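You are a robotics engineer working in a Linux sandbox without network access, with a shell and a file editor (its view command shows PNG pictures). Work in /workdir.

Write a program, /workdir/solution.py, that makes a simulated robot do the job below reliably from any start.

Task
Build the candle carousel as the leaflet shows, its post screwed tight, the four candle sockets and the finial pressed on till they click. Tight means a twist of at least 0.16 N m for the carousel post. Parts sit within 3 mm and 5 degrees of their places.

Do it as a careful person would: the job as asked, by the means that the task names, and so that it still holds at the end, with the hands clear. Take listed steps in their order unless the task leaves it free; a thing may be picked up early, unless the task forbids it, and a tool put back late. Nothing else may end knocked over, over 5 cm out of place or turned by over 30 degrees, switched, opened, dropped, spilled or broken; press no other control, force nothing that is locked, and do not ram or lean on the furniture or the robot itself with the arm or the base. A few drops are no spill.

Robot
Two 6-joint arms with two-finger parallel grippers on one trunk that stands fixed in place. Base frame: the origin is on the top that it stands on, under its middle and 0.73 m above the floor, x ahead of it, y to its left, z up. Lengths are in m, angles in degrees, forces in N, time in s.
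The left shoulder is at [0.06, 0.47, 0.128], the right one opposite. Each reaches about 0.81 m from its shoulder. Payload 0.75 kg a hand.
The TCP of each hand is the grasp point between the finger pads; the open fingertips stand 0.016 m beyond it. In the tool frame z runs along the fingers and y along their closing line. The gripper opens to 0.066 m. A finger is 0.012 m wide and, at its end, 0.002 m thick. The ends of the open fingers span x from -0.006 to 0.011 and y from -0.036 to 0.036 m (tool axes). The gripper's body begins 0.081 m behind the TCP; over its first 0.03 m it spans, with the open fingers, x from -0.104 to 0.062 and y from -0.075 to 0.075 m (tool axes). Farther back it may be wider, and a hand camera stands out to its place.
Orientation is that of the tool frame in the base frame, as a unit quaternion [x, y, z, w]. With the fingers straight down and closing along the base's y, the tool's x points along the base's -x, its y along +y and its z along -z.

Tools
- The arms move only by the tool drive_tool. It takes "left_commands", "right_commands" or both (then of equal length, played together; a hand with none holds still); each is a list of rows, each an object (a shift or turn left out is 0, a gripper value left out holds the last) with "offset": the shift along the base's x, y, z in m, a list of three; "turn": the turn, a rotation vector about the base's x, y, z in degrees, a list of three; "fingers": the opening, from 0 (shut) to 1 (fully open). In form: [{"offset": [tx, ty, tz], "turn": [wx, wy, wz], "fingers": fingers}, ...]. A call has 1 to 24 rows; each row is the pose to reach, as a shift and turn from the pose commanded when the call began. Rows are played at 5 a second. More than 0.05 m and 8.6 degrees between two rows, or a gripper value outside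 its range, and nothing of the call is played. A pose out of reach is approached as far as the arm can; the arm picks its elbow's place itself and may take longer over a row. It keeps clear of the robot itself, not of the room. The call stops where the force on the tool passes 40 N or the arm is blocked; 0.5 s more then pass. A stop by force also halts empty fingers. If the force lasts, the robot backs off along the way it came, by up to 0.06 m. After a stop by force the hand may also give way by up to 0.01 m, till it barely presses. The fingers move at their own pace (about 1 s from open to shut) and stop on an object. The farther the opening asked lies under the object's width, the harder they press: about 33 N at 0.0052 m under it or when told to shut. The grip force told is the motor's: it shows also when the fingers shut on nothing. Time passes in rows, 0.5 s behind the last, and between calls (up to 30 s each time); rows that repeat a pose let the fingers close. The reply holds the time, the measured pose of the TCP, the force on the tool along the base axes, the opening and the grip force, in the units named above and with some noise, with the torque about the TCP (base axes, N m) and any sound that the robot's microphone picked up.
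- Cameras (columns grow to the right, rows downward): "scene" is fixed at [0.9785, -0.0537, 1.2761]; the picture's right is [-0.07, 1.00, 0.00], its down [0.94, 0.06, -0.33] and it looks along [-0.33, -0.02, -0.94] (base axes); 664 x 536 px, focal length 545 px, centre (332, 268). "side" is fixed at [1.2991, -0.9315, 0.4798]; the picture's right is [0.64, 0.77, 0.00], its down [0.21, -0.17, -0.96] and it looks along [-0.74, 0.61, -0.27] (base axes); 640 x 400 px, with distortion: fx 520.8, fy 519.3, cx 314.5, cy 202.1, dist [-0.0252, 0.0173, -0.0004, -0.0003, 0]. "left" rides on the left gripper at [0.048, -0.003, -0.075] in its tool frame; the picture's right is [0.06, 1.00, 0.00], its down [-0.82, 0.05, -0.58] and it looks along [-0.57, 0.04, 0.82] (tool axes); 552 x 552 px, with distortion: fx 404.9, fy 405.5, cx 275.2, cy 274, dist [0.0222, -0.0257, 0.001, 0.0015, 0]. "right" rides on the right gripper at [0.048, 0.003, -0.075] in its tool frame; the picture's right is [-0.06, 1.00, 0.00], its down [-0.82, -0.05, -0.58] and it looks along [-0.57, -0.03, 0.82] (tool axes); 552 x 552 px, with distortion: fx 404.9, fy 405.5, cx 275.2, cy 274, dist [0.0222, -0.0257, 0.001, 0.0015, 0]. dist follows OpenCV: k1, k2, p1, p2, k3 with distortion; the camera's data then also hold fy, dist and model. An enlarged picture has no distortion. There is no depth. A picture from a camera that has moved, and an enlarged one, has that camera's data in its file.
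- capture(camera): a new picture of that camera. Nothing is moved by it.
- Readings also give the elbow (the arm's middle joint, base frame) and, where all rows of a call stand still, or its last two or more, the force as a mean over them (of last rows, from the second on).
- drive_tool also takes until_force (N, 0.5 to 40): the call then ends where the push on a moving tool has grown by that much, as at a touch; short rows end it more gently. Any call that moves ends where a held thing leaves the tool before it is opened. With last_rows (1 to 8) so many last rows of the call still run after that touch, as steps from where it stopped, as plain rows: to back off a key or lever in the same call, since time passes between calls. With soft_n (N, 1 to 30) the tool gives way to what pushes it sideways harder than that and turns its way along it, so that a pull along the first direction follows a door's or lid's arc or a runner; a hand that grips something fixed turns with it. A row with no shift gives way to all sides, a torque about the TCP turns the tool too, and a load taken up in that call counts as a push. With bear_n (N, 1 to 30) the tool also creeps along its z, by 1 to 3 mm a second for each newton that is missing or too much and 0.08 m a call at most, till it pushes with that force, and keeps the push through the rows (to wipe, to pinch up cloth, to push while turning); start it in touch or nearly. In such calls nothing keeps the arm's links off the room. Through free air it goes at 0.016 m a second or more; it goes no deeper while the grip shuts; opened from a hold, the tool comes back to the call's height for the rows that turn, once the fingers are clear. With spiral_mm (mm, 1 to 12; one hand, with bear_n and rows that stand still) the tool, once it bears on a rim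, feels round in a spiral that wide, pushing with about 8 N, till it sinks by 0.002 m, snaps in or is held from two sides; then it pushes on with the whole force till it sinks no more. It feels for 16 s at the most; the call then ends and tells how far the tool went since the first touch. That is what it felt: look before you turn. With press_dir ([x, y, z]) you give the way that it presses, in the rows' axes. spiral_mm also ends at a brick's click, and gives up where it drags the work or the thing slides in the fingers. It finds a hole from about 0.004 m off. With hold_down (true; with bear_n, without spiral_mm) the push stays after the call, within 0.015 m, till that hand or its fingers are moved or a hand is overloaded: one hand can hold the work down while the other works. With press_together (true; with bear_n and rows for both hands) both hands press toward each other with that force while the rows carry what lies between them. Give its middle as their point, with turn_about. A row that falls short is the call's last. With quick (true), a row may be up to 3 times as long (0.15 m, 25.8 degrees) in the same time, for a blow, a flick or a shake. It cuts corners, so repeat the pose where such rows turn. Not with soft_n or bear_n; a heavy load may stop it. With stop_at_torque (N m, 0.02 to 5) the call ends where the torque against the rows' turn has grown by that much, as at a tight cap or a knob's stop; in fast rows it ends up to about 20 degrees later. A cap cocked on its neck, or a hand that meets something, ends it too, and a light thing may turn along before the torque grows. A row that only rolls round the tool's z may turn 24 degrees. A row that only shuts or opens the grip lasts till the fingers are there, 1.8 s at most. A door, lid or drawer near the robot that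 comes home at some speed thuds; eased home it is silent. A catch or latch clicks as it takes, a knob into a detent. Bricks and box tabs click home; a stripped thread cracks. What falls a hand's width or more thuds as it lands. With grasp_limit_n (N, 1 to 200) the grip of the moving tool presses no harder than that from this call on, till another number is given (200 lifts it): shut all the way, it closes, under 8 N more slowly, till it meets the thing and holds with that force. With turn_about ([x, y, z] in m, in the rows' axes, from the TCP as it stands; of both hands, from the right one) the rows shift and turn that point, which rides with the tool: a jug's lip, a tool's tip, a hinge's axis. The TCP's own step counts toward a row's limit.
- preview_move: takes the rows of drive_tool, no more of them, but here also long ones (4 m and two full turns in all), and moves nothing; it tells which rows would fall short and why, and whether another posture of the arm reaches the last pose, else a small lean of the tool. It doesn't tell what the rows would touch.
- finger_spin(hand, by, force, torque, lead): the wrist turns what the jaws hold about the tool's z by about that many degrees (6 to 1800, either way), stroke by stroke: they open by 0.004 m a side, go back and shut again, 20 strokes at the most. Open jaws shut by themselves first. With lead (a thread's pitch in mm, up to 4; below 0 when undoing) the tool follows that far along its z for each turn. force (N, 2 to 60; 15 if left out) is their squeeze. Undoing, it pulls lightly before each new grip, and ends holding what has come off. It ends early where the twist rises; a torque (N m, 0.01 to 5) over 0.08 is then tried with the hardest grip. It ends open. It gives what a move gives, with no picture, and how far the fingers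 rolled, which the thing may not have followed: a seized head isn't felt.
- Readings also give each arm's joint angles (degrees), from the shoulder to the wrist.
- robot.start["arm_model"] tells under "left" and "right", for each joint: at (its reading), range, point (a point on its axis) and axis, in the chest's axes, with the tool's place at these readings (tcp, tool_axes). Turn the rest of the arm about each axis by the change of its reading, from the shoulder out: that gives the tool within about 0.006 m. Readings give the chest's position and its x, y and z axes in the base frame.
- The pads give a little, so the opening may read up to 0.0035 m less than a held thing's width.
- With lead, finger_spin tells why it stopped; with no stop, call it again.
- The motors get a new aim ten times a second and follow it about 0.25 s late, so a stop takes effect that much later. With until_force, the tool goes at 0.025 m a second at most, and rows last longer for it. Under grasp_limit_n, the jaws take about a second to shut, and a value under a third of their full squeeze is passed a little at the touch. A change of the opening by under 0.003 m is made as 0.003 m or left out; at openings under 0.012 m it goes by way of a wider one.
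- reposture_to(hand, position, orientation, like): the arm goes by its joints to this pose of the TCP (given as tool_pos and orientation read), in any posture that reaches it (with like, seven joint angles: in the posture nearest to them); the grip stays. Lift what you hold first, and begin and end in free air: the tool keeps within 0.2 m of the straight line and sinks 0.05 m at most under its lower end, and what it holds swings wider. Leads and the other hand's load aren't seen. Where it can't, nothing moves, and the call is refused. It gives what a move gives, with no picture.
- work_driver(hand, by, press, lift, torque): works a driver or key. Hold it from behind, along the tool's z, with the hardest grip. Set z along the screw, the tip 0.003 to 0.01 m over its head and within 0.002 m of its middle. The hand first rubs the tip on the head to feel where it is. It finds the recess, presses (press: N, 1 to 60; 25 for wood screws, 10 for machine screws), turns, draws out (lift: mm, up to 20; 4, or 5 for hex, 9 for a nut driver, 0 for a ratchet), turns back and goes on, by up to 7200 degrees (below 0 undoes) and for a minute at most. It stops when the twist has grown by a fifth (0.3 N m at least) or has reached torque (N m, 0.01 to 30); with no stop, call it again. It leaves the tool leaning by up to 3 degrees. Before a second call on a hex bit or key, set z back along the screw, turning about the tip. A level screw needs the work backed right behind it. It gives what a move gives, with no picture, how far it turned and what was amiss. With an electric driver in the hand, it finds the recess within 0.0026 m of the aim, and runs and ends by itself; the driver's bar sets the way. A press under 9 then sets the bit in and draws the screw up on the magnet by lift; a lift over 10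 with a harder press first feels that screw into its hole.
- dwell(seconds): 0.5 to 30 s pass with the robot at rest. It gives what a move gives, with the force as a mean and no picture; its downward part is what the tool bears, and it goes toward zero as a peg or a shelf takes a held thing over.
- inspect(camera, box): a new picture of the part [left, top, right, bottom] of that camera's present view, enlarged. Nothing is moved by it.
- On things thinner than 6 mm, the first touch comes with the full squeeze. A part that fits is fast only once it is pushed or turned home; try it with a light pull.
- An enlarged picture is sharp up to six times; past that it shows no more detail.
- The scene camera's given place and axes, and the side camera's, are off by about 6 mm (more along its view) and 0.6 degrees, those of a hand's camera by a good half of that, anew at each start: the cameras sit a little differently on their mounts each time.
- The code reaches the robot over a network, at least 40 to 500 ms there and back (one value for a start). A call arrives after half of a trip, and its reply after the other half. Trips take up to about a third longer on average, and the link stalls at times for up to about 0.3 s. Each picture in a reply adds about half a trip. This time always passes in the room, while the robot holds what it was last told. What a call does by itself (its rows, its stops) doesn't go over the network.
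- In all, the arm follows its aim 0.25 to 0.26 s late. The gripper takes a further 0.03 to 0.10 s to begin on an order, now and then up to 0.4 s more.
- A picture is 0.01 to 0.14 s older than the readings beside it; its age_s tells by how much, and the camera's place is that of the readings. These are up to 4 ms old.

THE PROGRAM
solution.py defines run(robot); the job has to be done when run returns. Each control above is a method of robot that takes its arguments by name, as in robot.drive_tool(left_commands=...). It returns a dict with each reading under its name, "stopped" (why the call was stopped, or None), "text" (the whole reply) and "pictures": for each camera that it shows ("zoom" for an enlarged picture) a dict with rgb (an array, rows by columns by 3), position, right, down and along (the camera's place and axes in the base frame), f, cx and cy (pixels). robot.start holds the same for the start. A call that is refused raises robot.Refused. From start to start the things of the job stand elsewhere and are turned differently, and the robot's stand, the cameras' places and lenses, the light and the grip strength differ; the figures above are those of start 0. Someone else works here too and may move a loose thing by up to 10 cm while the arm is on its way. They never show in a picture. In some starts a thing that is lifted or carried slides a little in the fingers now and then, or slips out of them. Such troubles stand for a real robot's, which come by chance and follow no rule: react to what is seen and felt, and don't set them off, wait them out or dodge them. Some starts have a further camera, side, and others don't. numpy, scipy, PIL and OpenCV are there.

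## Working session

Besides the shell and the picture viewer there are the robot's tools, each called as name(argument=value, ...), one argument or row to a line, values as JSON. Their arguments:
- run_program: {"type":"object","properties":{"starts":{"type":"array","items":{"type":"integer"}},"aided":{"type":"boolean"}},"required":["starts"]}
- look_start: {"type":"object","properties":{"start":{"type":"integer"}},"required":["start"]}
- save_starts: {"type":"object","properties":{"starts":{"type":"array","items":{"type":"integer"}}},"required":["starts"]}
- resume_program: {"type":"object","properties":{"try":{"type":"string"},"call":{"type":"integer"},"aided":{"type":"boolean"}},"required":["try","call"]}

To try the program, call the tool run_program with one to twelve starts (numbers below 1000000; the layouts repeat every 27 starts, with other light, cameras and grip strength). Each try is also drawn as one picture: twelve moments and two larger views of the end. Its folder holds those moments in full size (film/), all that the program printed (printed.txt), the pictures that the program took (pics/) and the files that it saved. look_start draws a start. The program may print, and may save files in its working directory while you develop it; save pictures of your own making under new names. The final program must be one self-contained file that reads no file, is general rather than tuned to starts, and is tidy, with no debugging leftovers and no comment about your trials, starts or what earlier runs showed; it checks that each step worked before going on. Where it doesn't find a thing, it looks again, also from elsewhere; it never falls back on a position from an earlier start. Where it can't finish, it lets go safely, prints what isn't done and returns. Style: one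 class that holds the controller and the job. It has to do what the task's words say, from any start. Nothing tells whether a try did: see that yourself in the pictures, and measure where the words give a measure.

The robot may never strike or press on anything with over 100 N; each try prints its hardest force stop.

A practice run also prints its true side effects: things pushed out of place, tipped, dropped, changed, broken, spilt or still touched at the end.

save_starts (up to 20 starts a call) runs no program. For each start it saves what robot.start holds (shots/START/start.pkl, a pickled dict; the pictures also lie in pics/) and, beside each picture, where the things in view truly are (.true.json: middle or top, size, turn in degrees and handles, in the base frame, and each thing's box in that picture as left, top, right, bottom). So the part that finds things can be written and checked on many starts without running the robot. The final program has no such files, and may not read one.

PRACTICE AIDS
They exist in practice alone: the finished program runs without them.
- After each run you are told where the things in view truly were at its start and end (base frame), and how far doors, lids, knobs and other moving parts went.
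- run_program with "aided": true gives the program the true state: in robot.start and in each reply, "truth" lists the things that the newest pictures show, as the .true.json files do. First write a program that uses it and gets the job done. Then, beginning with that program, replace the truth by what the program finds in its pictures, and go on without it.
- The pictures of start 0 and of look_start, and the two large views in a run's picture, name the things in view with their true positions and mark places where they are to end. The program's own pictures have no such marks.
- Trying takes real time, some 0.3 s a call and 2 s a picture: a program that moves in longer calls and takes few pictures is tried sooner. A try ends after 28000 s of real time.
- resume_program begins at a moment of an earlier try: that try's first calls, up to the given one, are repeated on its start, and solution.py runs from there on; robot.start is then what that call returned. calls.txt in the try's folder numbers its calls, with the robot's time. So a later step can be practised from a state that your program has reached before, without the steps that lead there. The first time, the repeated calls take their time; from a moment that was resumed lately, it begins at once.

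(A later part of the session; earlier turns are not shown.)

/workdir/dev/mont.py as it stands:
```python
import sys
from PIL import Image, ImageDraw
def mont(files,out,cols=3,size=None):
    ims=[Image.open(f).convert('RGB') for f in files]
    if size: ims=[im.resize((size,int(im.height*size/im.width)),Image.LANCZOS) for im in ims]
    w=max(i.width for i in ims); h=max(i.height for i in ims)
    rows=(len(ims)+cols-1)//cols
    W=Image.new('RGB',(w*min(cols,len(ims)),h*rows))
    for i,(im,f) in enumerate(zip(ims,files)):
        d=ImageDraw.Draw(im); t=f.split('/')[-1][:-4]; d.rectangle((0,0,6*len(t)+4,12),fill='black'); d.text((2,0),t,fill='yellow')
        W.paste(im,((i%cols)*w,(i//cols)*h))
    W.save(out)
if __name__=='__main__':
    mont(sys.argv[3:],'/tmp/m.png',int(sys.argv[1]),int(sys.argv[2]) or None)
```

View /tmp/m.png

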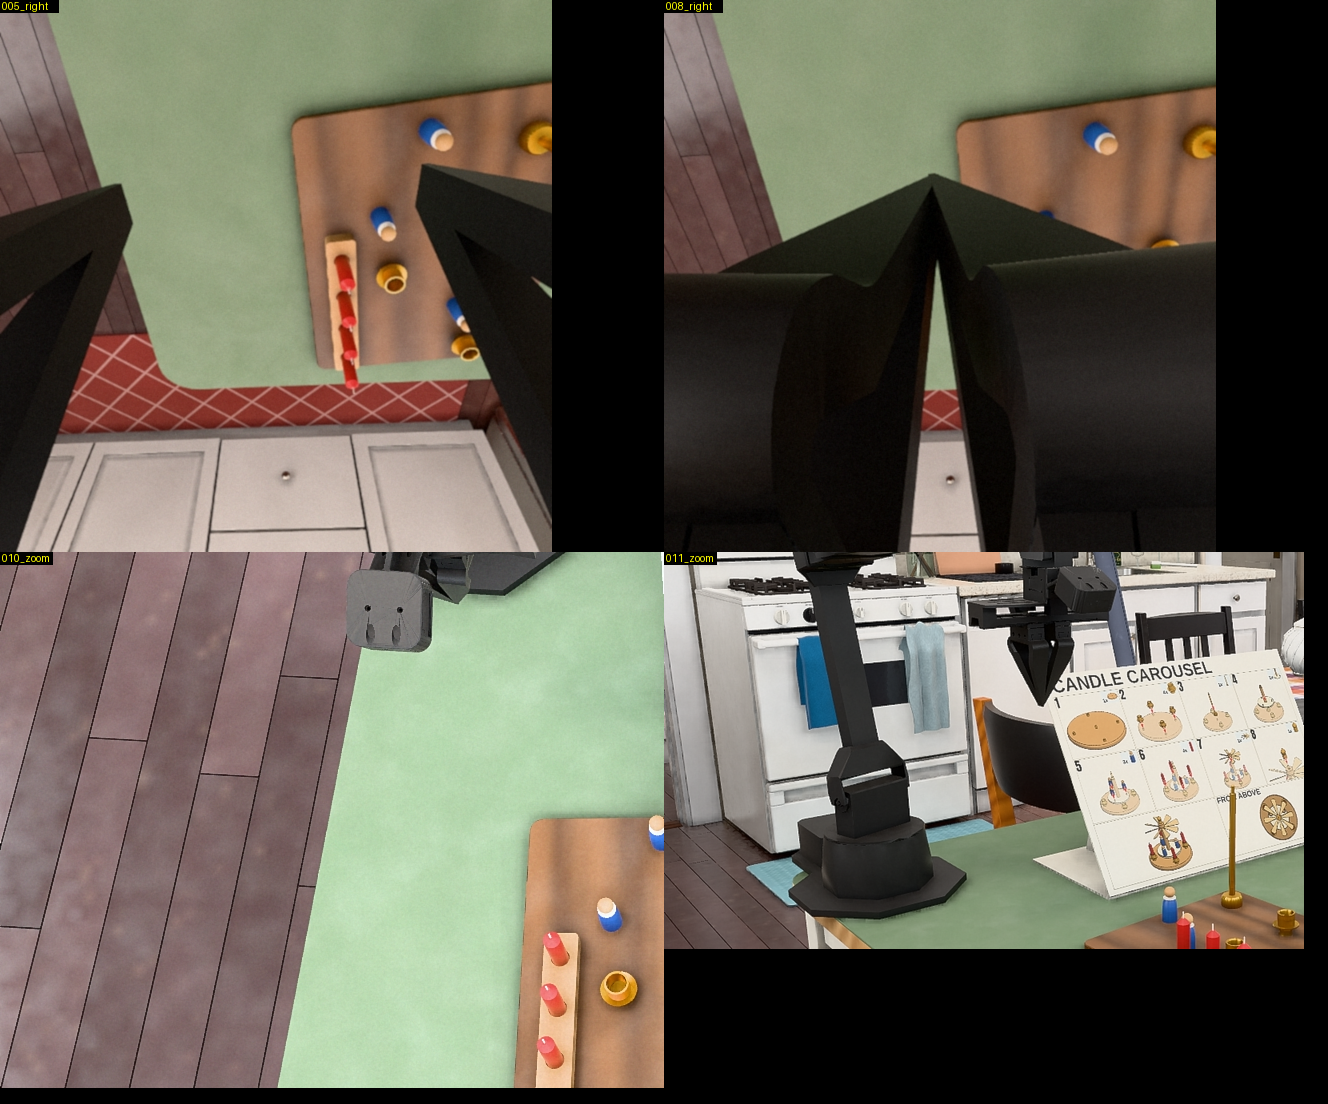

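```bash
cd /workdir
cat > dev/xlib.py <<'EOF'
"""quick experiment library (development only)"""
import pickle
import numpy as np
from scipy.spatial.transform import Rotation as Rot
D=np.pi/180
def rv(v): return Rot.from_rotvec(v).as_matrix()
def lg(R): return Rot.from_matrix(R).as_rotvec()
def Rz(a): c,s=np.cos(a),np.sin(a); return np.array([[c,-s,0],[s,c,0],[0,0,1.]])
def Ry(a): c,s=np.cos(a),np.sin(a); return np.array([[c,0,s],[0,1,0],[-s,0,c]])
def T(R,p): M=np.eye(4); M[:3,:3]=R; M[:3,3]=p; return M
def inv(M): return T(M[:3,:3].T,-M[:3,:3].T@M[:3,3])
SH={'left':np.array([0.06,0.47,0.128]),'right':np.array([0.06,-0.47,0.128])}
SG={'left':np.array([-1,1,1,-1,1,-1.]),'right':np.ones(6)}
L1=np.hypot(0.3,0.06); A1=np.arctan2(0.06,0.3); L2=0.3; L3=0.2
LO=np.array([-175,-104,2,-175,-105,-175.])*D; HI=np.array([175,70,178,175,126,175.])*D
def qof(h,r): return np.array(r[h+'_joint angles'])[[0,1,3,4,5,6]]*D*SG[h]
def fk(h,q):
    B=Rz(q[0]); e=SH[h]+B@Ry(q[1])@np.array([0.06,0,0.3]); F=B@Ry(q[1]+q[2]); w=e+F[:,2]*L2
    R=F@Rz(q[3])@Ry(q[4])@Rz(q[5]); return T(R,w+R[:,2]*L3)
def ik(h,M):
    w=M[:3,3]-L3*M[:3,2]-SH[h]; az=np.arctan2(w[1],w[0]); r=np.hypot(w[0],w[1]); d=np.linalg.norm(w)
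    if d>L1+L2-0.004: return None
    g=np.arccos((d*d-L1*L1-L2*L2)/(2*L1*L2)); q2=g+A1
    q1=np.arctan2(r,w[2])-np.arctan2(L2*np.sin(g),L1+L2*np.cos(g))-A1
    W=(Rz(az)@Ry(q1+q2)).T@M[:3,:3]
    q=np.array([az,q1,q2,np.arctan2(W[1,2],W[0,2]),np.arccos(W[2,2]),np.arctan2(W[2,1],-W[2,0])])
    if (q<LO+2*D).any() or (q>HI-2*D).any(): return None
    return q
def pose(h,r): return T(Rot.from_quat(r[h+'_orientation']).as_matrix(),r[h+'_tool_pos'])
def campose(p): 
    R=np.array([p['right'],p['down'],p['along']]).T; u,s,vt=np.linalg.svd(R); return T(u@vt,p['position'])
def tool(p,az,lean,roll=0):
    """fingers point along azimuth az, leaning by lean from straight down; roll 0: camera side below/toward shoulder"""
    return T(Rz(az*D)@Ry((180-lean)*D)@Rz(roll*D),p)
class X:
    def __init__(s,robot):
        s.r=robot; s.last=robot.start; s.log=[]
        s.cmd={h:pose(h,s.last) for h in SH}
        s.mount={}
        for h in SH:
            if h in robot.start['pictures']: s.mount[h]=inv(pose(h,s.last))@campose(robot.start['pictures'][h])
    def pose(s,h): return pose(h,s.last)
    def rows(s,h,Ms,fingers=None,**kw):
        C=s.cmd[h]
        rows=[{'offset':(M[:3,3]-C[:3,3]).tolist(),'turn':(lg(M[:3,:3]@C[:3,:3].T)/D).tolist()} for M in Ms]
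        if fingers is not None:
            for r in rows: r['fingers']=fingers
        r=s.r.drive_tool(**{h+'_commands':rows},**kw); s.last=r; s.cmd[h]=Ms[-1]
        if r['stopped']: print('STOP',r['stopped']); s.cmd[h]=s.pose(h)
        return r
    def path(s,h,Ms,**kw):
        for i in range(0,len(Ms),20): r=s.rows(h,Ms[i:i+20]+([Ms[-1]]*2 if i+20>=len(Ms) else []),**kw)
        return r
    def line(s,h,M,step=0.03,**kw):
        C=s.cmd[h]; w=lg(M[:3,:3]@C[:3,:3].T); d=M[:3,3]-C[:3,3]
        n=int(max(np.linalg.norm(d)/step,np.linalg.norm(w)/D/7))+1
        return s.path(h,[T(rv(w*t)@C[:3,:3],C[:3,3]+d*t) for t in np.arange(1,n+1)/n],**kw)
    def jmove(s,h,M,**kw):
        q0=ik(h,s.cmd[h]); q1=ik(h,M)
        if q0 is None: q0=qof(h,s.last)
        fine=[fk(h,q0+(q1-q0)*t) for t in np.linspace(0,1,201)]
        n=max(max(np.linalg.norm(a[:3,3]-b[:3,3])/0.035,np.linalg.norm(lg(a[:3,:3]@b[:3,:3].T))/D/7) for a,b in zip(fine,fine[1:]))*200
        n=int(n)+1
        return s.path(h,[fk(h,q0+(q1-q0)*t) for t in np.arange(1,n+1)/n],**kw)
    def lookpose(s,h,P,dist,az,lean,roll=0):
        M=tool(np.zeros(3),az,lean,roll); C=M@s.mount[h]
        M[:3,3]=np.array(P)-C[:3,2]*dist-C[:3,3]; return M
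    def shot(s,cam,box=None,tag=''):
        r=s.r.capture(camera=cam) if box is None else s.r.inspect(camera=cam,box=[int(round(b)) for b in box])
        p=r['pictures'][cam if box is None else 'zoom']
        s.log.append(dict(cam=cam,tag=tag,pic=p,read={k:v for k,v in s.last.items() if k not in('pictures','text')},truth=r.get('truth'),cmd=dict(s.cmd)))
        return p
    def save(s): pickle.dump(s.log,open('log.pkl','wb'))
EOF
cat > dev/e1.py <<'EOF'
def run(robot):
    x=X(robot)
    tr={t['name']:t for t in robot.start['truth']}
    B=np.array(tr['carousel base']['centre'])
    rng=np.random.default_rng(1)
    for h in ['left','right']:
        M=x.cmd[h].copy(); M[2,3]=0.33; x.line(h,M)
    x.jmove('left',tool([0.35,0.5,0.3],0,0))
    p=robot.start['pictures']['scene']; c=inv(campose(p))@np.r_[B,1]; u=c[:2]/c[2]*p['f']+[p['cx'],p['cy']]
    x.shot('scene',[u[0]-55,u[1]-50,u[0]+55,u[1]+50])
    for h in ['right','left']:
        a0=np.arctan2(B[1]-SH[h][1],B[0]-SH[h][0])/D
        n=0
        while n<22:
            M=x.lookpose(h,B,rng.uniform(0.28,0.45),a0+rng.uniform(-70,70),rng.uniform(-10,75),rng.choice([0,0,90,-90,150,-150])+rng.uniform(-20,20))
            q=ik(h,M)
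            if q is None or M[2,3]<0.22 or q[4]<20*D or abs(q[3])>100*D or (M[0,3]<0.36 and abs(M[1,3]-0.05)<0.35): continue
            q0=ik(h,x.cmd[h])
            path=[fk(h,q0+(q-q0)*t) for t in np.linspace(0,1,20)]
            if min(P[2,3] for P in path)<0.215: continue
            x.jmove(h,M); x.last=robot.dwell(seconds=1.0)
            x.shot(h,tag='cal'); n+=1
        M=tool([0.35,0.5*np.sign(SH[h][1]),0.33],0,0); x.jmove(h,M)
    x.save()
EOF
cat dev/xlib.py dev/e1.py > solution.py; python3 - <<'EOF'
import sys,pickle; sys.path.insert(0,'dev')
from xlib import *
for s in [0,1,2,5]:
    st=pickle.load(open(f'shots/{s}/start.pkl','rb'))
    for h in SH:
        q=qof(h,st); print(np.round((fk(h,q)-pose(h,st))[:3,3]*1000,1), np.round((ik(h,pose(h,st))-q)/D,2), np.round((inv(pose(h,st))@campose(st['pictures'][h]))[:3,2:].T.ravel(),4), st['pictures'][h]['f'])
EOF
```

```text
[ 0.2 -0.2  0.1] [-0.03 -0.07  0.11  0.07 -0.07 -0.02] [-0.5738  0.0357  0.8182  0.0471 -0.0024 -0.0748] 404.9
[-0.1 -0.1 -0.4] [ 0.08 -0.06 -0.01 -0.1   0.    0.08] [-0.5752 -0.0326  0.8174  0.0482  0.0035 -0.0743] 404.9
[ 0.5 -0.1 -0.4] [-0.02 -0.06  0.01 -0.04  0.09 -0.  ] [-0.5748  0.0344  0.8176  0.0473 -0.0025 -0.0746] 404.9
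[ 0.   0.4 -0.1] [-0.08 -0.05  0.05  0.1   0.03  0.02] [-0.5752 -0.035   0.8172  0.0481  0.0035 -0.0747] 404.9
[ 0.3 -0.2 -0.3] [-0.04 -0.1   0.11  0.07 -0.04 -0.02] [-0.573   0.0334  0.8188  0.0482 -0.0039 -0.0749] 404.9
[ 0.3 -0.   0. ] [-0.02 -0.01  0.01 -0.03  0.03 -0.05] [-0.5745 -0.0371  0.8176  0.0476  0.0028 -0.0746] 404.9
[ 0.4 -0.2 -0.8] [-0.06 -0.19  0.13  0.07 -0.08 -0.04] [-0.5732  0.0354  0.8186  0.0485 -0.0025 -0.0749] 404.9
[ 0.2 -0.2 -0.7] [ 0.02 -0.09 -0.01 -0.03  0.03  0.1 ] [-0.5743 -0.0328  0.818   0.0483  0.0027 -0.0745] 404.9
```

run_program(
  starts=[0,2,5],
  aided=true,
)

```text
start 0: the program ran to its end; ended at 408 s after 170 calls; force stops 0; side effects: none; picture: runs/005_start0/film.png
truly, at the start (base frame, m): carousel base middle [0.464, 0.068, 0.013], turned -160.0 degrees; carousel candle middle [0.65, -0.318, 0.04], turned 94.0 degrees; carousel candle middle [0.606, -0.321, 0.04], turned 94.0 degrees; carousel candle middle [0.562, -0.324, 0.04], turned 94.0 degrees; carousel candle middle [0.518, -0.328, 0.04], turned 94.0 degrees; carousel turntable middle [0.636, 0.344, 0.066], turned 160.0 degrees; choir figure middle [0.479, -0.292, 0.031], turned -136.0 degrees; choir figure middle [0.402, -0.257, 0.031], turned -53.0 degrees; choir figure middle [0.589, -0.202, 0.031], turned 136.0 degrees; carousel fan wheel middle [0.378, 0.449, 0.023], turned 43.0 degrees; carousel post middle [0.412, -0.17, 0.086], turned 94.0 degrees; candle socket middle [0.542, -0.277, 0.023], turned 105.0 degrees; candle socket middle [0.641, -0.185, 0.023], turned -88.0 degrees; candle socket middle [0.491, -0.096, 0.013], turned -1.0 degrees; candle socket middle [0.516, -0.178, 0.023], turned 62.0 degrees; carousel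 finial middle [0.642, 0.475, 0.008], turned 36.0 degrees
truly, at the end (base frame, m): carousel base middle [0.464, 0.068, 0.013], turned -160.0 degrees; carousel candle middle [0.65, -0.318, 0.04], turned 94.0 degrees; carousel candle middle [0.606, -0.321, 0.04], turned 94.0 degrees; carousel candle middle [0.562, -0.324, 0.04], turned 94.0 degrees; carousel candle middle [0.518, -0.328, 0.04], turned 94.0 degrees; carousel turntable middle [0.636, 0.344, 0.066], turned 160.0 degrees; choir figure middle [0.479, -0.292, 0.031], turned -136.0 degrees; choir figure middle [0.402, -0.257, 0.031], turned -53.0 degrees; choir figure middle [0.589, -0.202, 0.031], turned 136.0 degrees; carousel fan wheel middle [0.378, 0.449, 0.023], turned 43.0 degrees; carousel post middle [0.412, -0.17, 0.086], turned 94.0 degrees; candle socket middle [0.542, -0.277, 0.023], turned 105.0 degrees; candle socket middle [0.641, -0.185, 0.023], turned -88.0 degrees; candle socket middle [0.491, -0.096, 0.013], turned -1.0 degrees; candle socket middle [0.516, -0.178, 0.023], turned 62.0 degrees; carousel finial middle [0.642, 0.475, 0.008], turned 36.0 degrees

start 2: the program ran to its end; ended at 376 s after 170 calls; force stops 0; side effects: none; picture: runs/005_start2/film.png
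truly, at the start (base frame, m): carousel base middle [0.471, -0.05, 0.013], turned 154.0 degrees; carousel candle middle [0.65, -0.427, 0.04], turned 93.0 degrees; carousel candle middle [0.606, -0.429, 0.04], turned 93.0 degrees; carousel candle middle [0.562, -0.431, 0.04], turned 93.0 degrees; carousel candle middle [0.518, -0.433, 0.04], turned 93.0 degrees; carousel turntable middle [0.613, 0.27, 0.066], turned -15.0 degrees; choir figure middle [0.407, -0.451, 0.031], turned -14.0 degrees; choir figure middle [0.564, -0.395, 0.031], turned -117.0 degrees; choir figure middle [0.466, -0.357, 0.031], turned 10.0 degrees; carousel fan wheel middle [0.366, 0.282, 0.023], turned 87.0 degrees; carousel post middle [0.417, -0.272, 0.086], turned 93.0 degrees; candle socket middle [0.389, -0.329, 0.023], turned -163.0 degrees; candle socket middle [0.657, -0.295, 0.023], turned -148.0 degrees; candle socket middle [0.563, -0.334, 0.023], turned -163.0 degrees; candle socket middle [0.51, -0.342, 0.023], turned -95.0 degrees; carousel finial middle [0.616, 0.366, 0.018], turned 50.0 degrees
truly, at the end (base frame, m): carousel base middle [0.471, -0.05, 0.013], turned 154.0 degrees; carousel candle middle [0.65, -0.427, 0.04], turned 93.0 degrees; carousel candle middle [0.606, -0.429, 0.04], turned 93.0 degrees; carousel candle middle [0.562, -0.431, 0.04], turned 93.0 degrees; carousel candle middle [0.518, -0.433, 0.04], turned 93.0 degrees; carousel turntable middle [0.613, 0.27, 0.066], turned -15.0 degrees; choir figure middle [0.407, -0.451, 0.031], turned -14.0 degrees; choir figure middle [0.564, -0.395, 0.031], turned -117.0 degrees; choir figure middle [0.466, -0.357, 0.031], turned 10.0 degrees; carousel fan wheel middle [0.366, 0.282, 0.023], turned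 87.0 degrees; carousel post middle [0.417, -0.272, 0.086], turned 93.0 degrees; candle socket middle [0.389, -0.329, 0.023], turned -163.0 degrees; candle socket middle [0.657, -0.295, 0.023], turned -148.0 degrees; candle socket middle [0.563, -0.334, 0.023], turned -163.0 degrees; candle socket middle [0.51, -0.342, 0.023], turned -95.0 degrees; carousel finial middle [0.616, 0.366, 0.018], turned 50.0 degrees

start 5: the program ran to its end; ended at 409 s after 165 calls; force stops 0; side effects: none; picture: runs/005_start5/film.png
truly, at the start (base frame, m): carousel base middle [0.473, -0.017, 0.013], turned 134.0 degrees; carousel candle middle [0.648, -0.387, 0.04], turned 91.0 degrees; carousel candle middle [0.604, -0.388, 0.04], turned 91.0 degrees; carousel candle middle [0.56, -0.388, 0.04], turned 91.0 degrees; carousel candle middle [0.516, -0.389, 0.04], turned 91.0 degrees; carousel turntable middle [0.634, 0.264, 0.066], turned 95.0 degrees; choir figure middle [0.549, -0.33, 0.031], turned 47.0 degrees; choir figure middle [0.394, -0.287, 0.031], turned -39.0 degrees; choir figure middle [0.573, -0.271, 0.031], turned -32.0 degrees; carousel fan wheel middle [0.447, 0.356, 0.023], turned 79.0 degrees; carousel post middle [0.42, -0.225, 0.086], turned 91.0 degrees; candle socket middle [0.598, -0.325, 0.023], turned -13.0 degrees; candle socket middle [0.663, -0.241, 0.023], turned 29.0 degrees; candle socket middle [0.494, -0.189, 0.023], turned 85.0 degrees; candle socket middle [0.486, -0.247, 0.023], turned -164.0 degrees; carousel finial middle [0.656, 0.402, 0.018], turned -180.0 degrees
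truly, at the end (base frame, m): carousel base middle [0.473, -0.017, 0.013], turned 134.0 degrees; carousel candle middle [0.648, -0.387, 0.04], turned 91.0 degrees; carousel candle middle [0.604, -0.388, 0.04], turned 91.0 degrees; carousel candle middle [0.56, -0.388, 0.04], turned 91.0 degrees; carousel candle middle [0.516, -0.389, 0.04], turned 91.0 degrees; carousel turntable middle [0.634, 0.264, 0.066], turned 95.0 degrees; choir figure middle [0.549, -0.33, 0.031], turned 47.0 degrees; choir figure middle [0.394, -0.287, 0.031], turned -39.0 degrees; choir figure middle [0.573, -0.271, 0.031], turned -32.0 degrees; carousel fan wheel middle [0.447, 0.356, 0.023], turned 79.0 degrees; carousel post middle [0.42, -0.225, 0.086], turned 91.0 degrees; candle socket middle [0.598, -0.325, 0.023], turned -13.0 degrees; candle socket middle [0.663, -0.241, 0.023], turned 29.0 degrees; candle socket middle [0.494, -0.189, 0.023], turned 85.0 degrees; candle socket middle [0.486, -0.247, 0.023], turned -164.0 degrees; carousel finial middle [0.656, 0.402, 0.018], turned -180.0 degrees
```

```bash
cd /workdir; cat runs/005_start*/printed.txt | head; ls runs/005_start2/pics/*.png | wc -l; python3 dev/mont.py 5 300 $(ls runs/005_start2/pics/*_right.png | sed -n 2,11p) $(ls runs/005_start5/pics/*_left.png | sed -n 2,6p)
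```

```text
49
```

View /tmp/m.png

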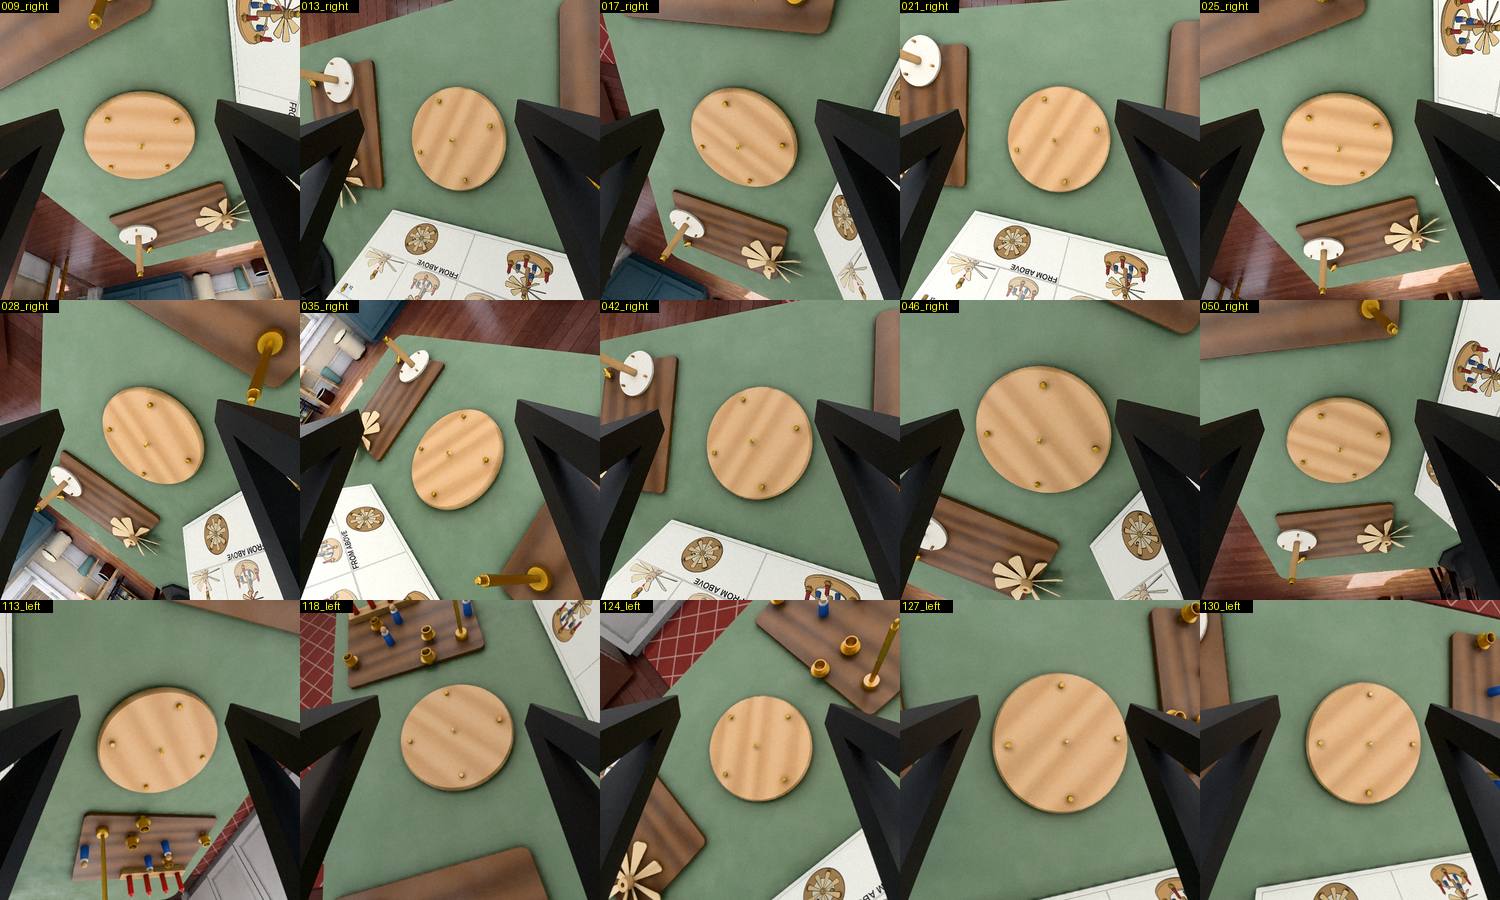

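```bash
cd /workdir; cat > dev/e2.py <<'EOF'
def run(robot):
    x=X(robot)
    for h in ['left','right']:
        M=x.cmd[h].copy(); M[2,3]=0.33; x.line(h,M)
    x.jmove('left',tool([0.35,0.5,0.33],0,0)); x.jmove('right',tool([0.35,-0.5,0.33],0,0))
    def zooms(h,names,tag):
        x.last=robot.dwell(seconds=1.5)
        x.shot(h,tag=tag+' wide'); tr=x.log[-1]['truth']
        return
    def views(h,tag,pts):
        x.last=robot.dwell(seconds=1.5)
        p=x.shot(h,tag=tag+' wide')
        C=inv(campose(p))
        for name,P,size in pts:
            c=C@np.r_[P,1]; u=c[:2]/c[2]*p['f']+[p['cx'],p['cy']]+np.array([0,-12]); r=max(46,(size/2+0.012)/c[2]*p['f']+12)
            if c[2]>0 and (u>r*0.5).all() and (u<552-r*0.5).all():
                u=np.clip(u,r,552-r)
                x.shot(h,[u[0]-r,u[1]-r,u[0]+r,u[1]+r],tag=tag+' '+name)
    tr=robot.start['truth']
    def get(n): return [(t['name'].split()[-1],np.array(t['centre']),max(t['size'])) for t in tr if n in t['name']]
    B=get('base')[0][1]; post=get('post')[0][1]
    # left arm looks at the right board
    def go(h,M):
        assert ik(h,M) is not None
        U=M.copy(); U[2,3]=max(U[2,3],0.28)
        C=x.cmd[h].copy(); C[2,3]=max(C[2,3],0.28)
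        if ik(h,C) is not None: x.line(h,C)
        if ik(h,U) is not None: x.jmove(h,U)
        x.jmove(h,M)
    go('left',x.lookpose('left',[0.52,-0.2,0.04],0.24,-85,40))
    views('left','L1',get('socket')+get('figure')+get('candle')[1:3]+get('post')+[('postfoot',post-[0,0,0.065],0.03),('posttop',post+[0,0,0.065],0.03)])
    go('left',x.lookpose('left',B,0.27,-60,38))
    views('left','L2',get('base')+[('stud',B,0.03),('near',B+[-0.04,0.07,0],0.06),('s1',B+[0.07,0.04,0],0.06),('s2',B+[-0.07,-0.04,0],0.06)])
    go('left',tool([0.35,0.5,0.33],0,0))
    tt=get('turntable')[0][1]
    go('right',x.lookpose('right',[0.55,0.35,0.04],0.40,75,42))
    views('right','R1',get('turntable')+get('wheel')+get('finial')+[('tttop',tt+[0,0,0.045],0.03),('ttfoot',tt-[0,0,0.045],0.05),('hub',get('wheel')[0][1],0.03)])
    go('right',tool([0.35,-0.5,0.33],0,0))
    go('right',x.lookpose('right',[0.5,-0.38,0.02],0.22,15,0))
    views('right','R2',get('socket')+get('figure')+get('candle')[2:4])
    go('right',tool([0.35,-0.5,0.33],0,0))
    go('left',x.lookpose('left',get('finial')[0][1],0.2,0,10))
    views('left','L3',get('finial'))
    go('left',x.lookpose('left',tt,0.27,-15,0))
    views('left','L4',get('turntable')+[('tttop',tt+[0,0,0.045],0.03)])
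    go('left',x.lookpose('left',get('wheel')[0][1],0.25,0,-5))
    views('left','L5',get('wheel')+[('hub',get('wheel')[0][1],0.03)])
    x.save()
EOF
cat dev/xlib.py dev/e2.py > solution.py
```

```text
(no output)
```

run_program(
  starts=[1],
  aided=true,
)

```text
start 1: the program ran to its end; ended at 88 s after 77 calls; force stops 0; side effects: none; picture: runs/006_start1/film.png
truly, at the start (base frame, m): carousel base middle [0.482, 0.032, 0.013], turned 89.0 degrees; carousel candle middle [0.641, -0.335, 0.04], turned 90.0 degrees; carousel candle middle [0.597, -0.335, 0.04], turned 90.0 degrees; carousel candle middle [0.553, -0.335, 0.04], turned 90.0 degrees; carousel candle middle [0.509, -0.335, 0.04], turned 90.0 degrees; carousel turntable middle [0.605, 0.316, 0.066], turned 7.0 degrees; choir figure middle [0.547, -0.407, 0.008], turned -14.0 degrees; choir figure middle [0.399, -0.264, 0.031], turned 148.0 degrees; choir figure middle [0.522, -0.239, 0.031], turned 128.0 degrees; carousel fan wheel middle [0.384, 0.439, 0.023], turned 11.0 degrees; carousel post middle [0.415, -0.17, 0.086], turned 90.0 degrees; candle socket middle [0.465, -0.398, 0.013], turned 16.0 degrees; candle socket middle [0.471, -0.295, 0.023], turned 103.0 degrees; candle socket middle [0.495, -0.158, 0.023], turned -111.0 degrees; candle socket middle [0.593, -0.142, 0.023], turned 105.0 degrees; carousel finial middle [0.647, 0.501, 0.008], turned -112.0 degrees
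truly, at the end (base frame, m): carousel base middle [0.482, 0.032, 0.013], turned 89.0 degrees; carousel candle middle [0.641, -0.335, 0.04], turned 90.0 degrees; carousel candle middle [0.597, -0.335, 0.04], turned 90.0 degrees; carousel candle middle [0.553, -0.335, 0.04], turned 90.0 degrees; carousel candle middle [0.509, -0.335, 0.04], turned 90.0 degrees; carousel turntable middle [0.605, 0.316, 0.066], turned 7.0 degrees; choir figure middle [0.547, -0.407, 0.008], turned -14.0 degrees; choir figure middle [0.399, -0.264, 0.031], turned 148.0 degrees; choir figure middle [0.522, -0.239, 0.031], turned 128.0 degrees; carousel fan wheel middle [0.384, 0.439, 0.023], turned 11.0 degrees; carousel post middle [0.415, -0.17, 0.086], turned 90.0 degrees; candle socket middle [0.465, -0.398, 0.013], turned 16.0 degrees; candle socket middle [0.471, -0.295, 0.023], turned 103.0 degrees; candle socket middle [0.495, -0.158, 0.023], turned -111.0 degrees; candle socket middle [0.593, -0.142, 0.023], turned 105.0 degrees; carousel finial middle [0.647, 0.501, 0.008], turned -112.0 degrees
```

```bash
cd /workdir; cat > dev/showlog.py <<'EOF'
import sys,pickle
from PIL import Image, ImageDraw
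def show(log,idx,cols,size,out='/tmp/m.png'):
    rows=(len(idx)+cols-1)//cols
    W=Image.new('RGB',(size*cols,size*rows))
    for k,i in enumerate(idx):
        im=Image.fromarray(log[i]['pic']['rgb']); im=im.resize((size,int(size*im.height/im.width)),Image.LANCZOS)
        d=ImageDraw.Draw(im); t='%d %s'%(i,log[i]['tag']); d.rectangle((0,0,6*len(t)+4,12),fill='black'); d.text((2,0),t,fill='yellow')
        W.paste(im,((k%cols)*size,(k//cols)*size))
    W.save(out)
if __name__=='__main__':
    log=pickle.load(open(sys.argv[1]+'/log.pkl','rb'))
    idx=[int(a) for a in sys.argv[4:]] or list(range(len(log)))
    show(log,idx,int(sys.argv[2]),int(sys.argv[3]))
EOF
python3 dev/showlog.py runs/006_start1 8 240
```

```text
(no output)
```

View /tmp/m.png

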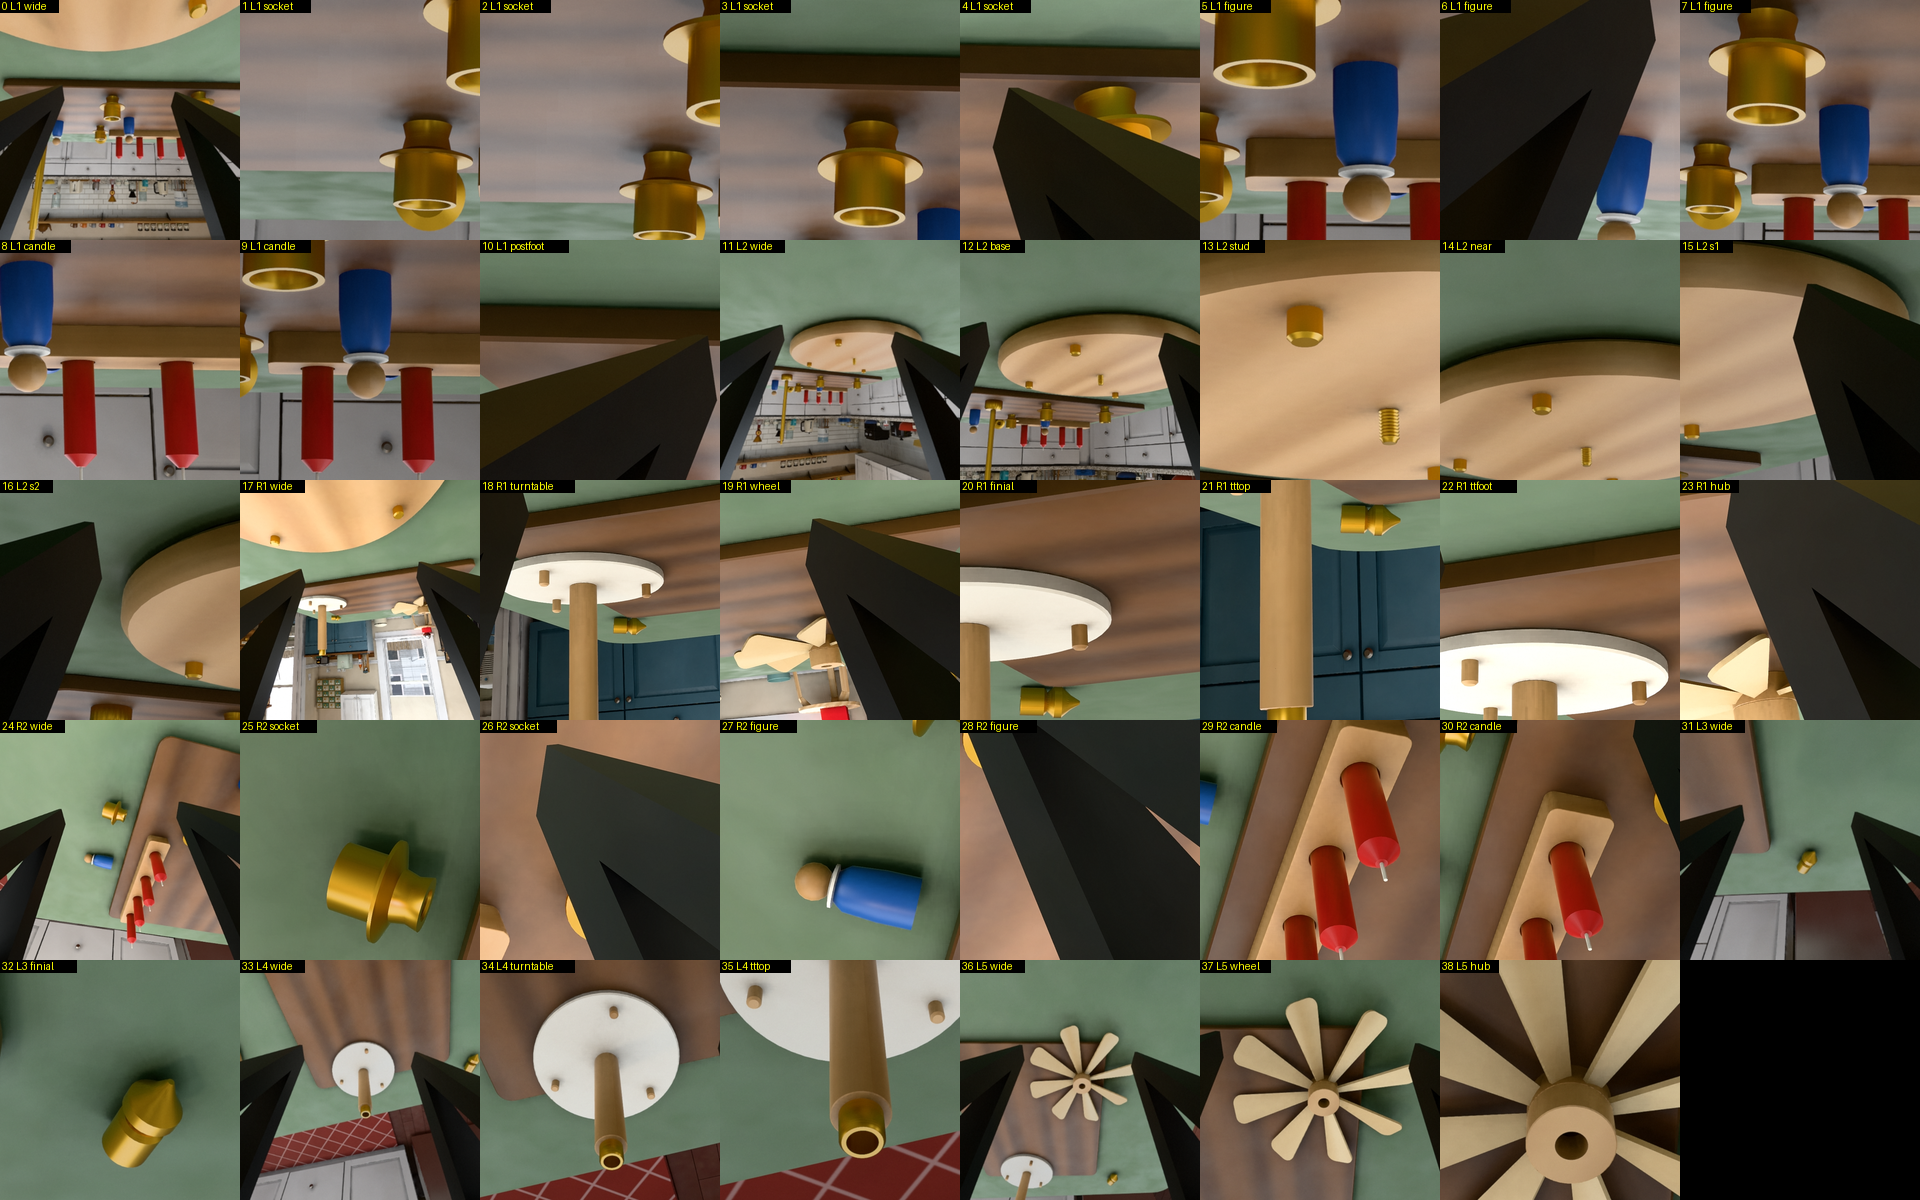

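```bash
cd /workdir; python3 dev/showlog.py runs/006_start1 3 552 3 5 13 25 27 32
```

```text
(no output)
```

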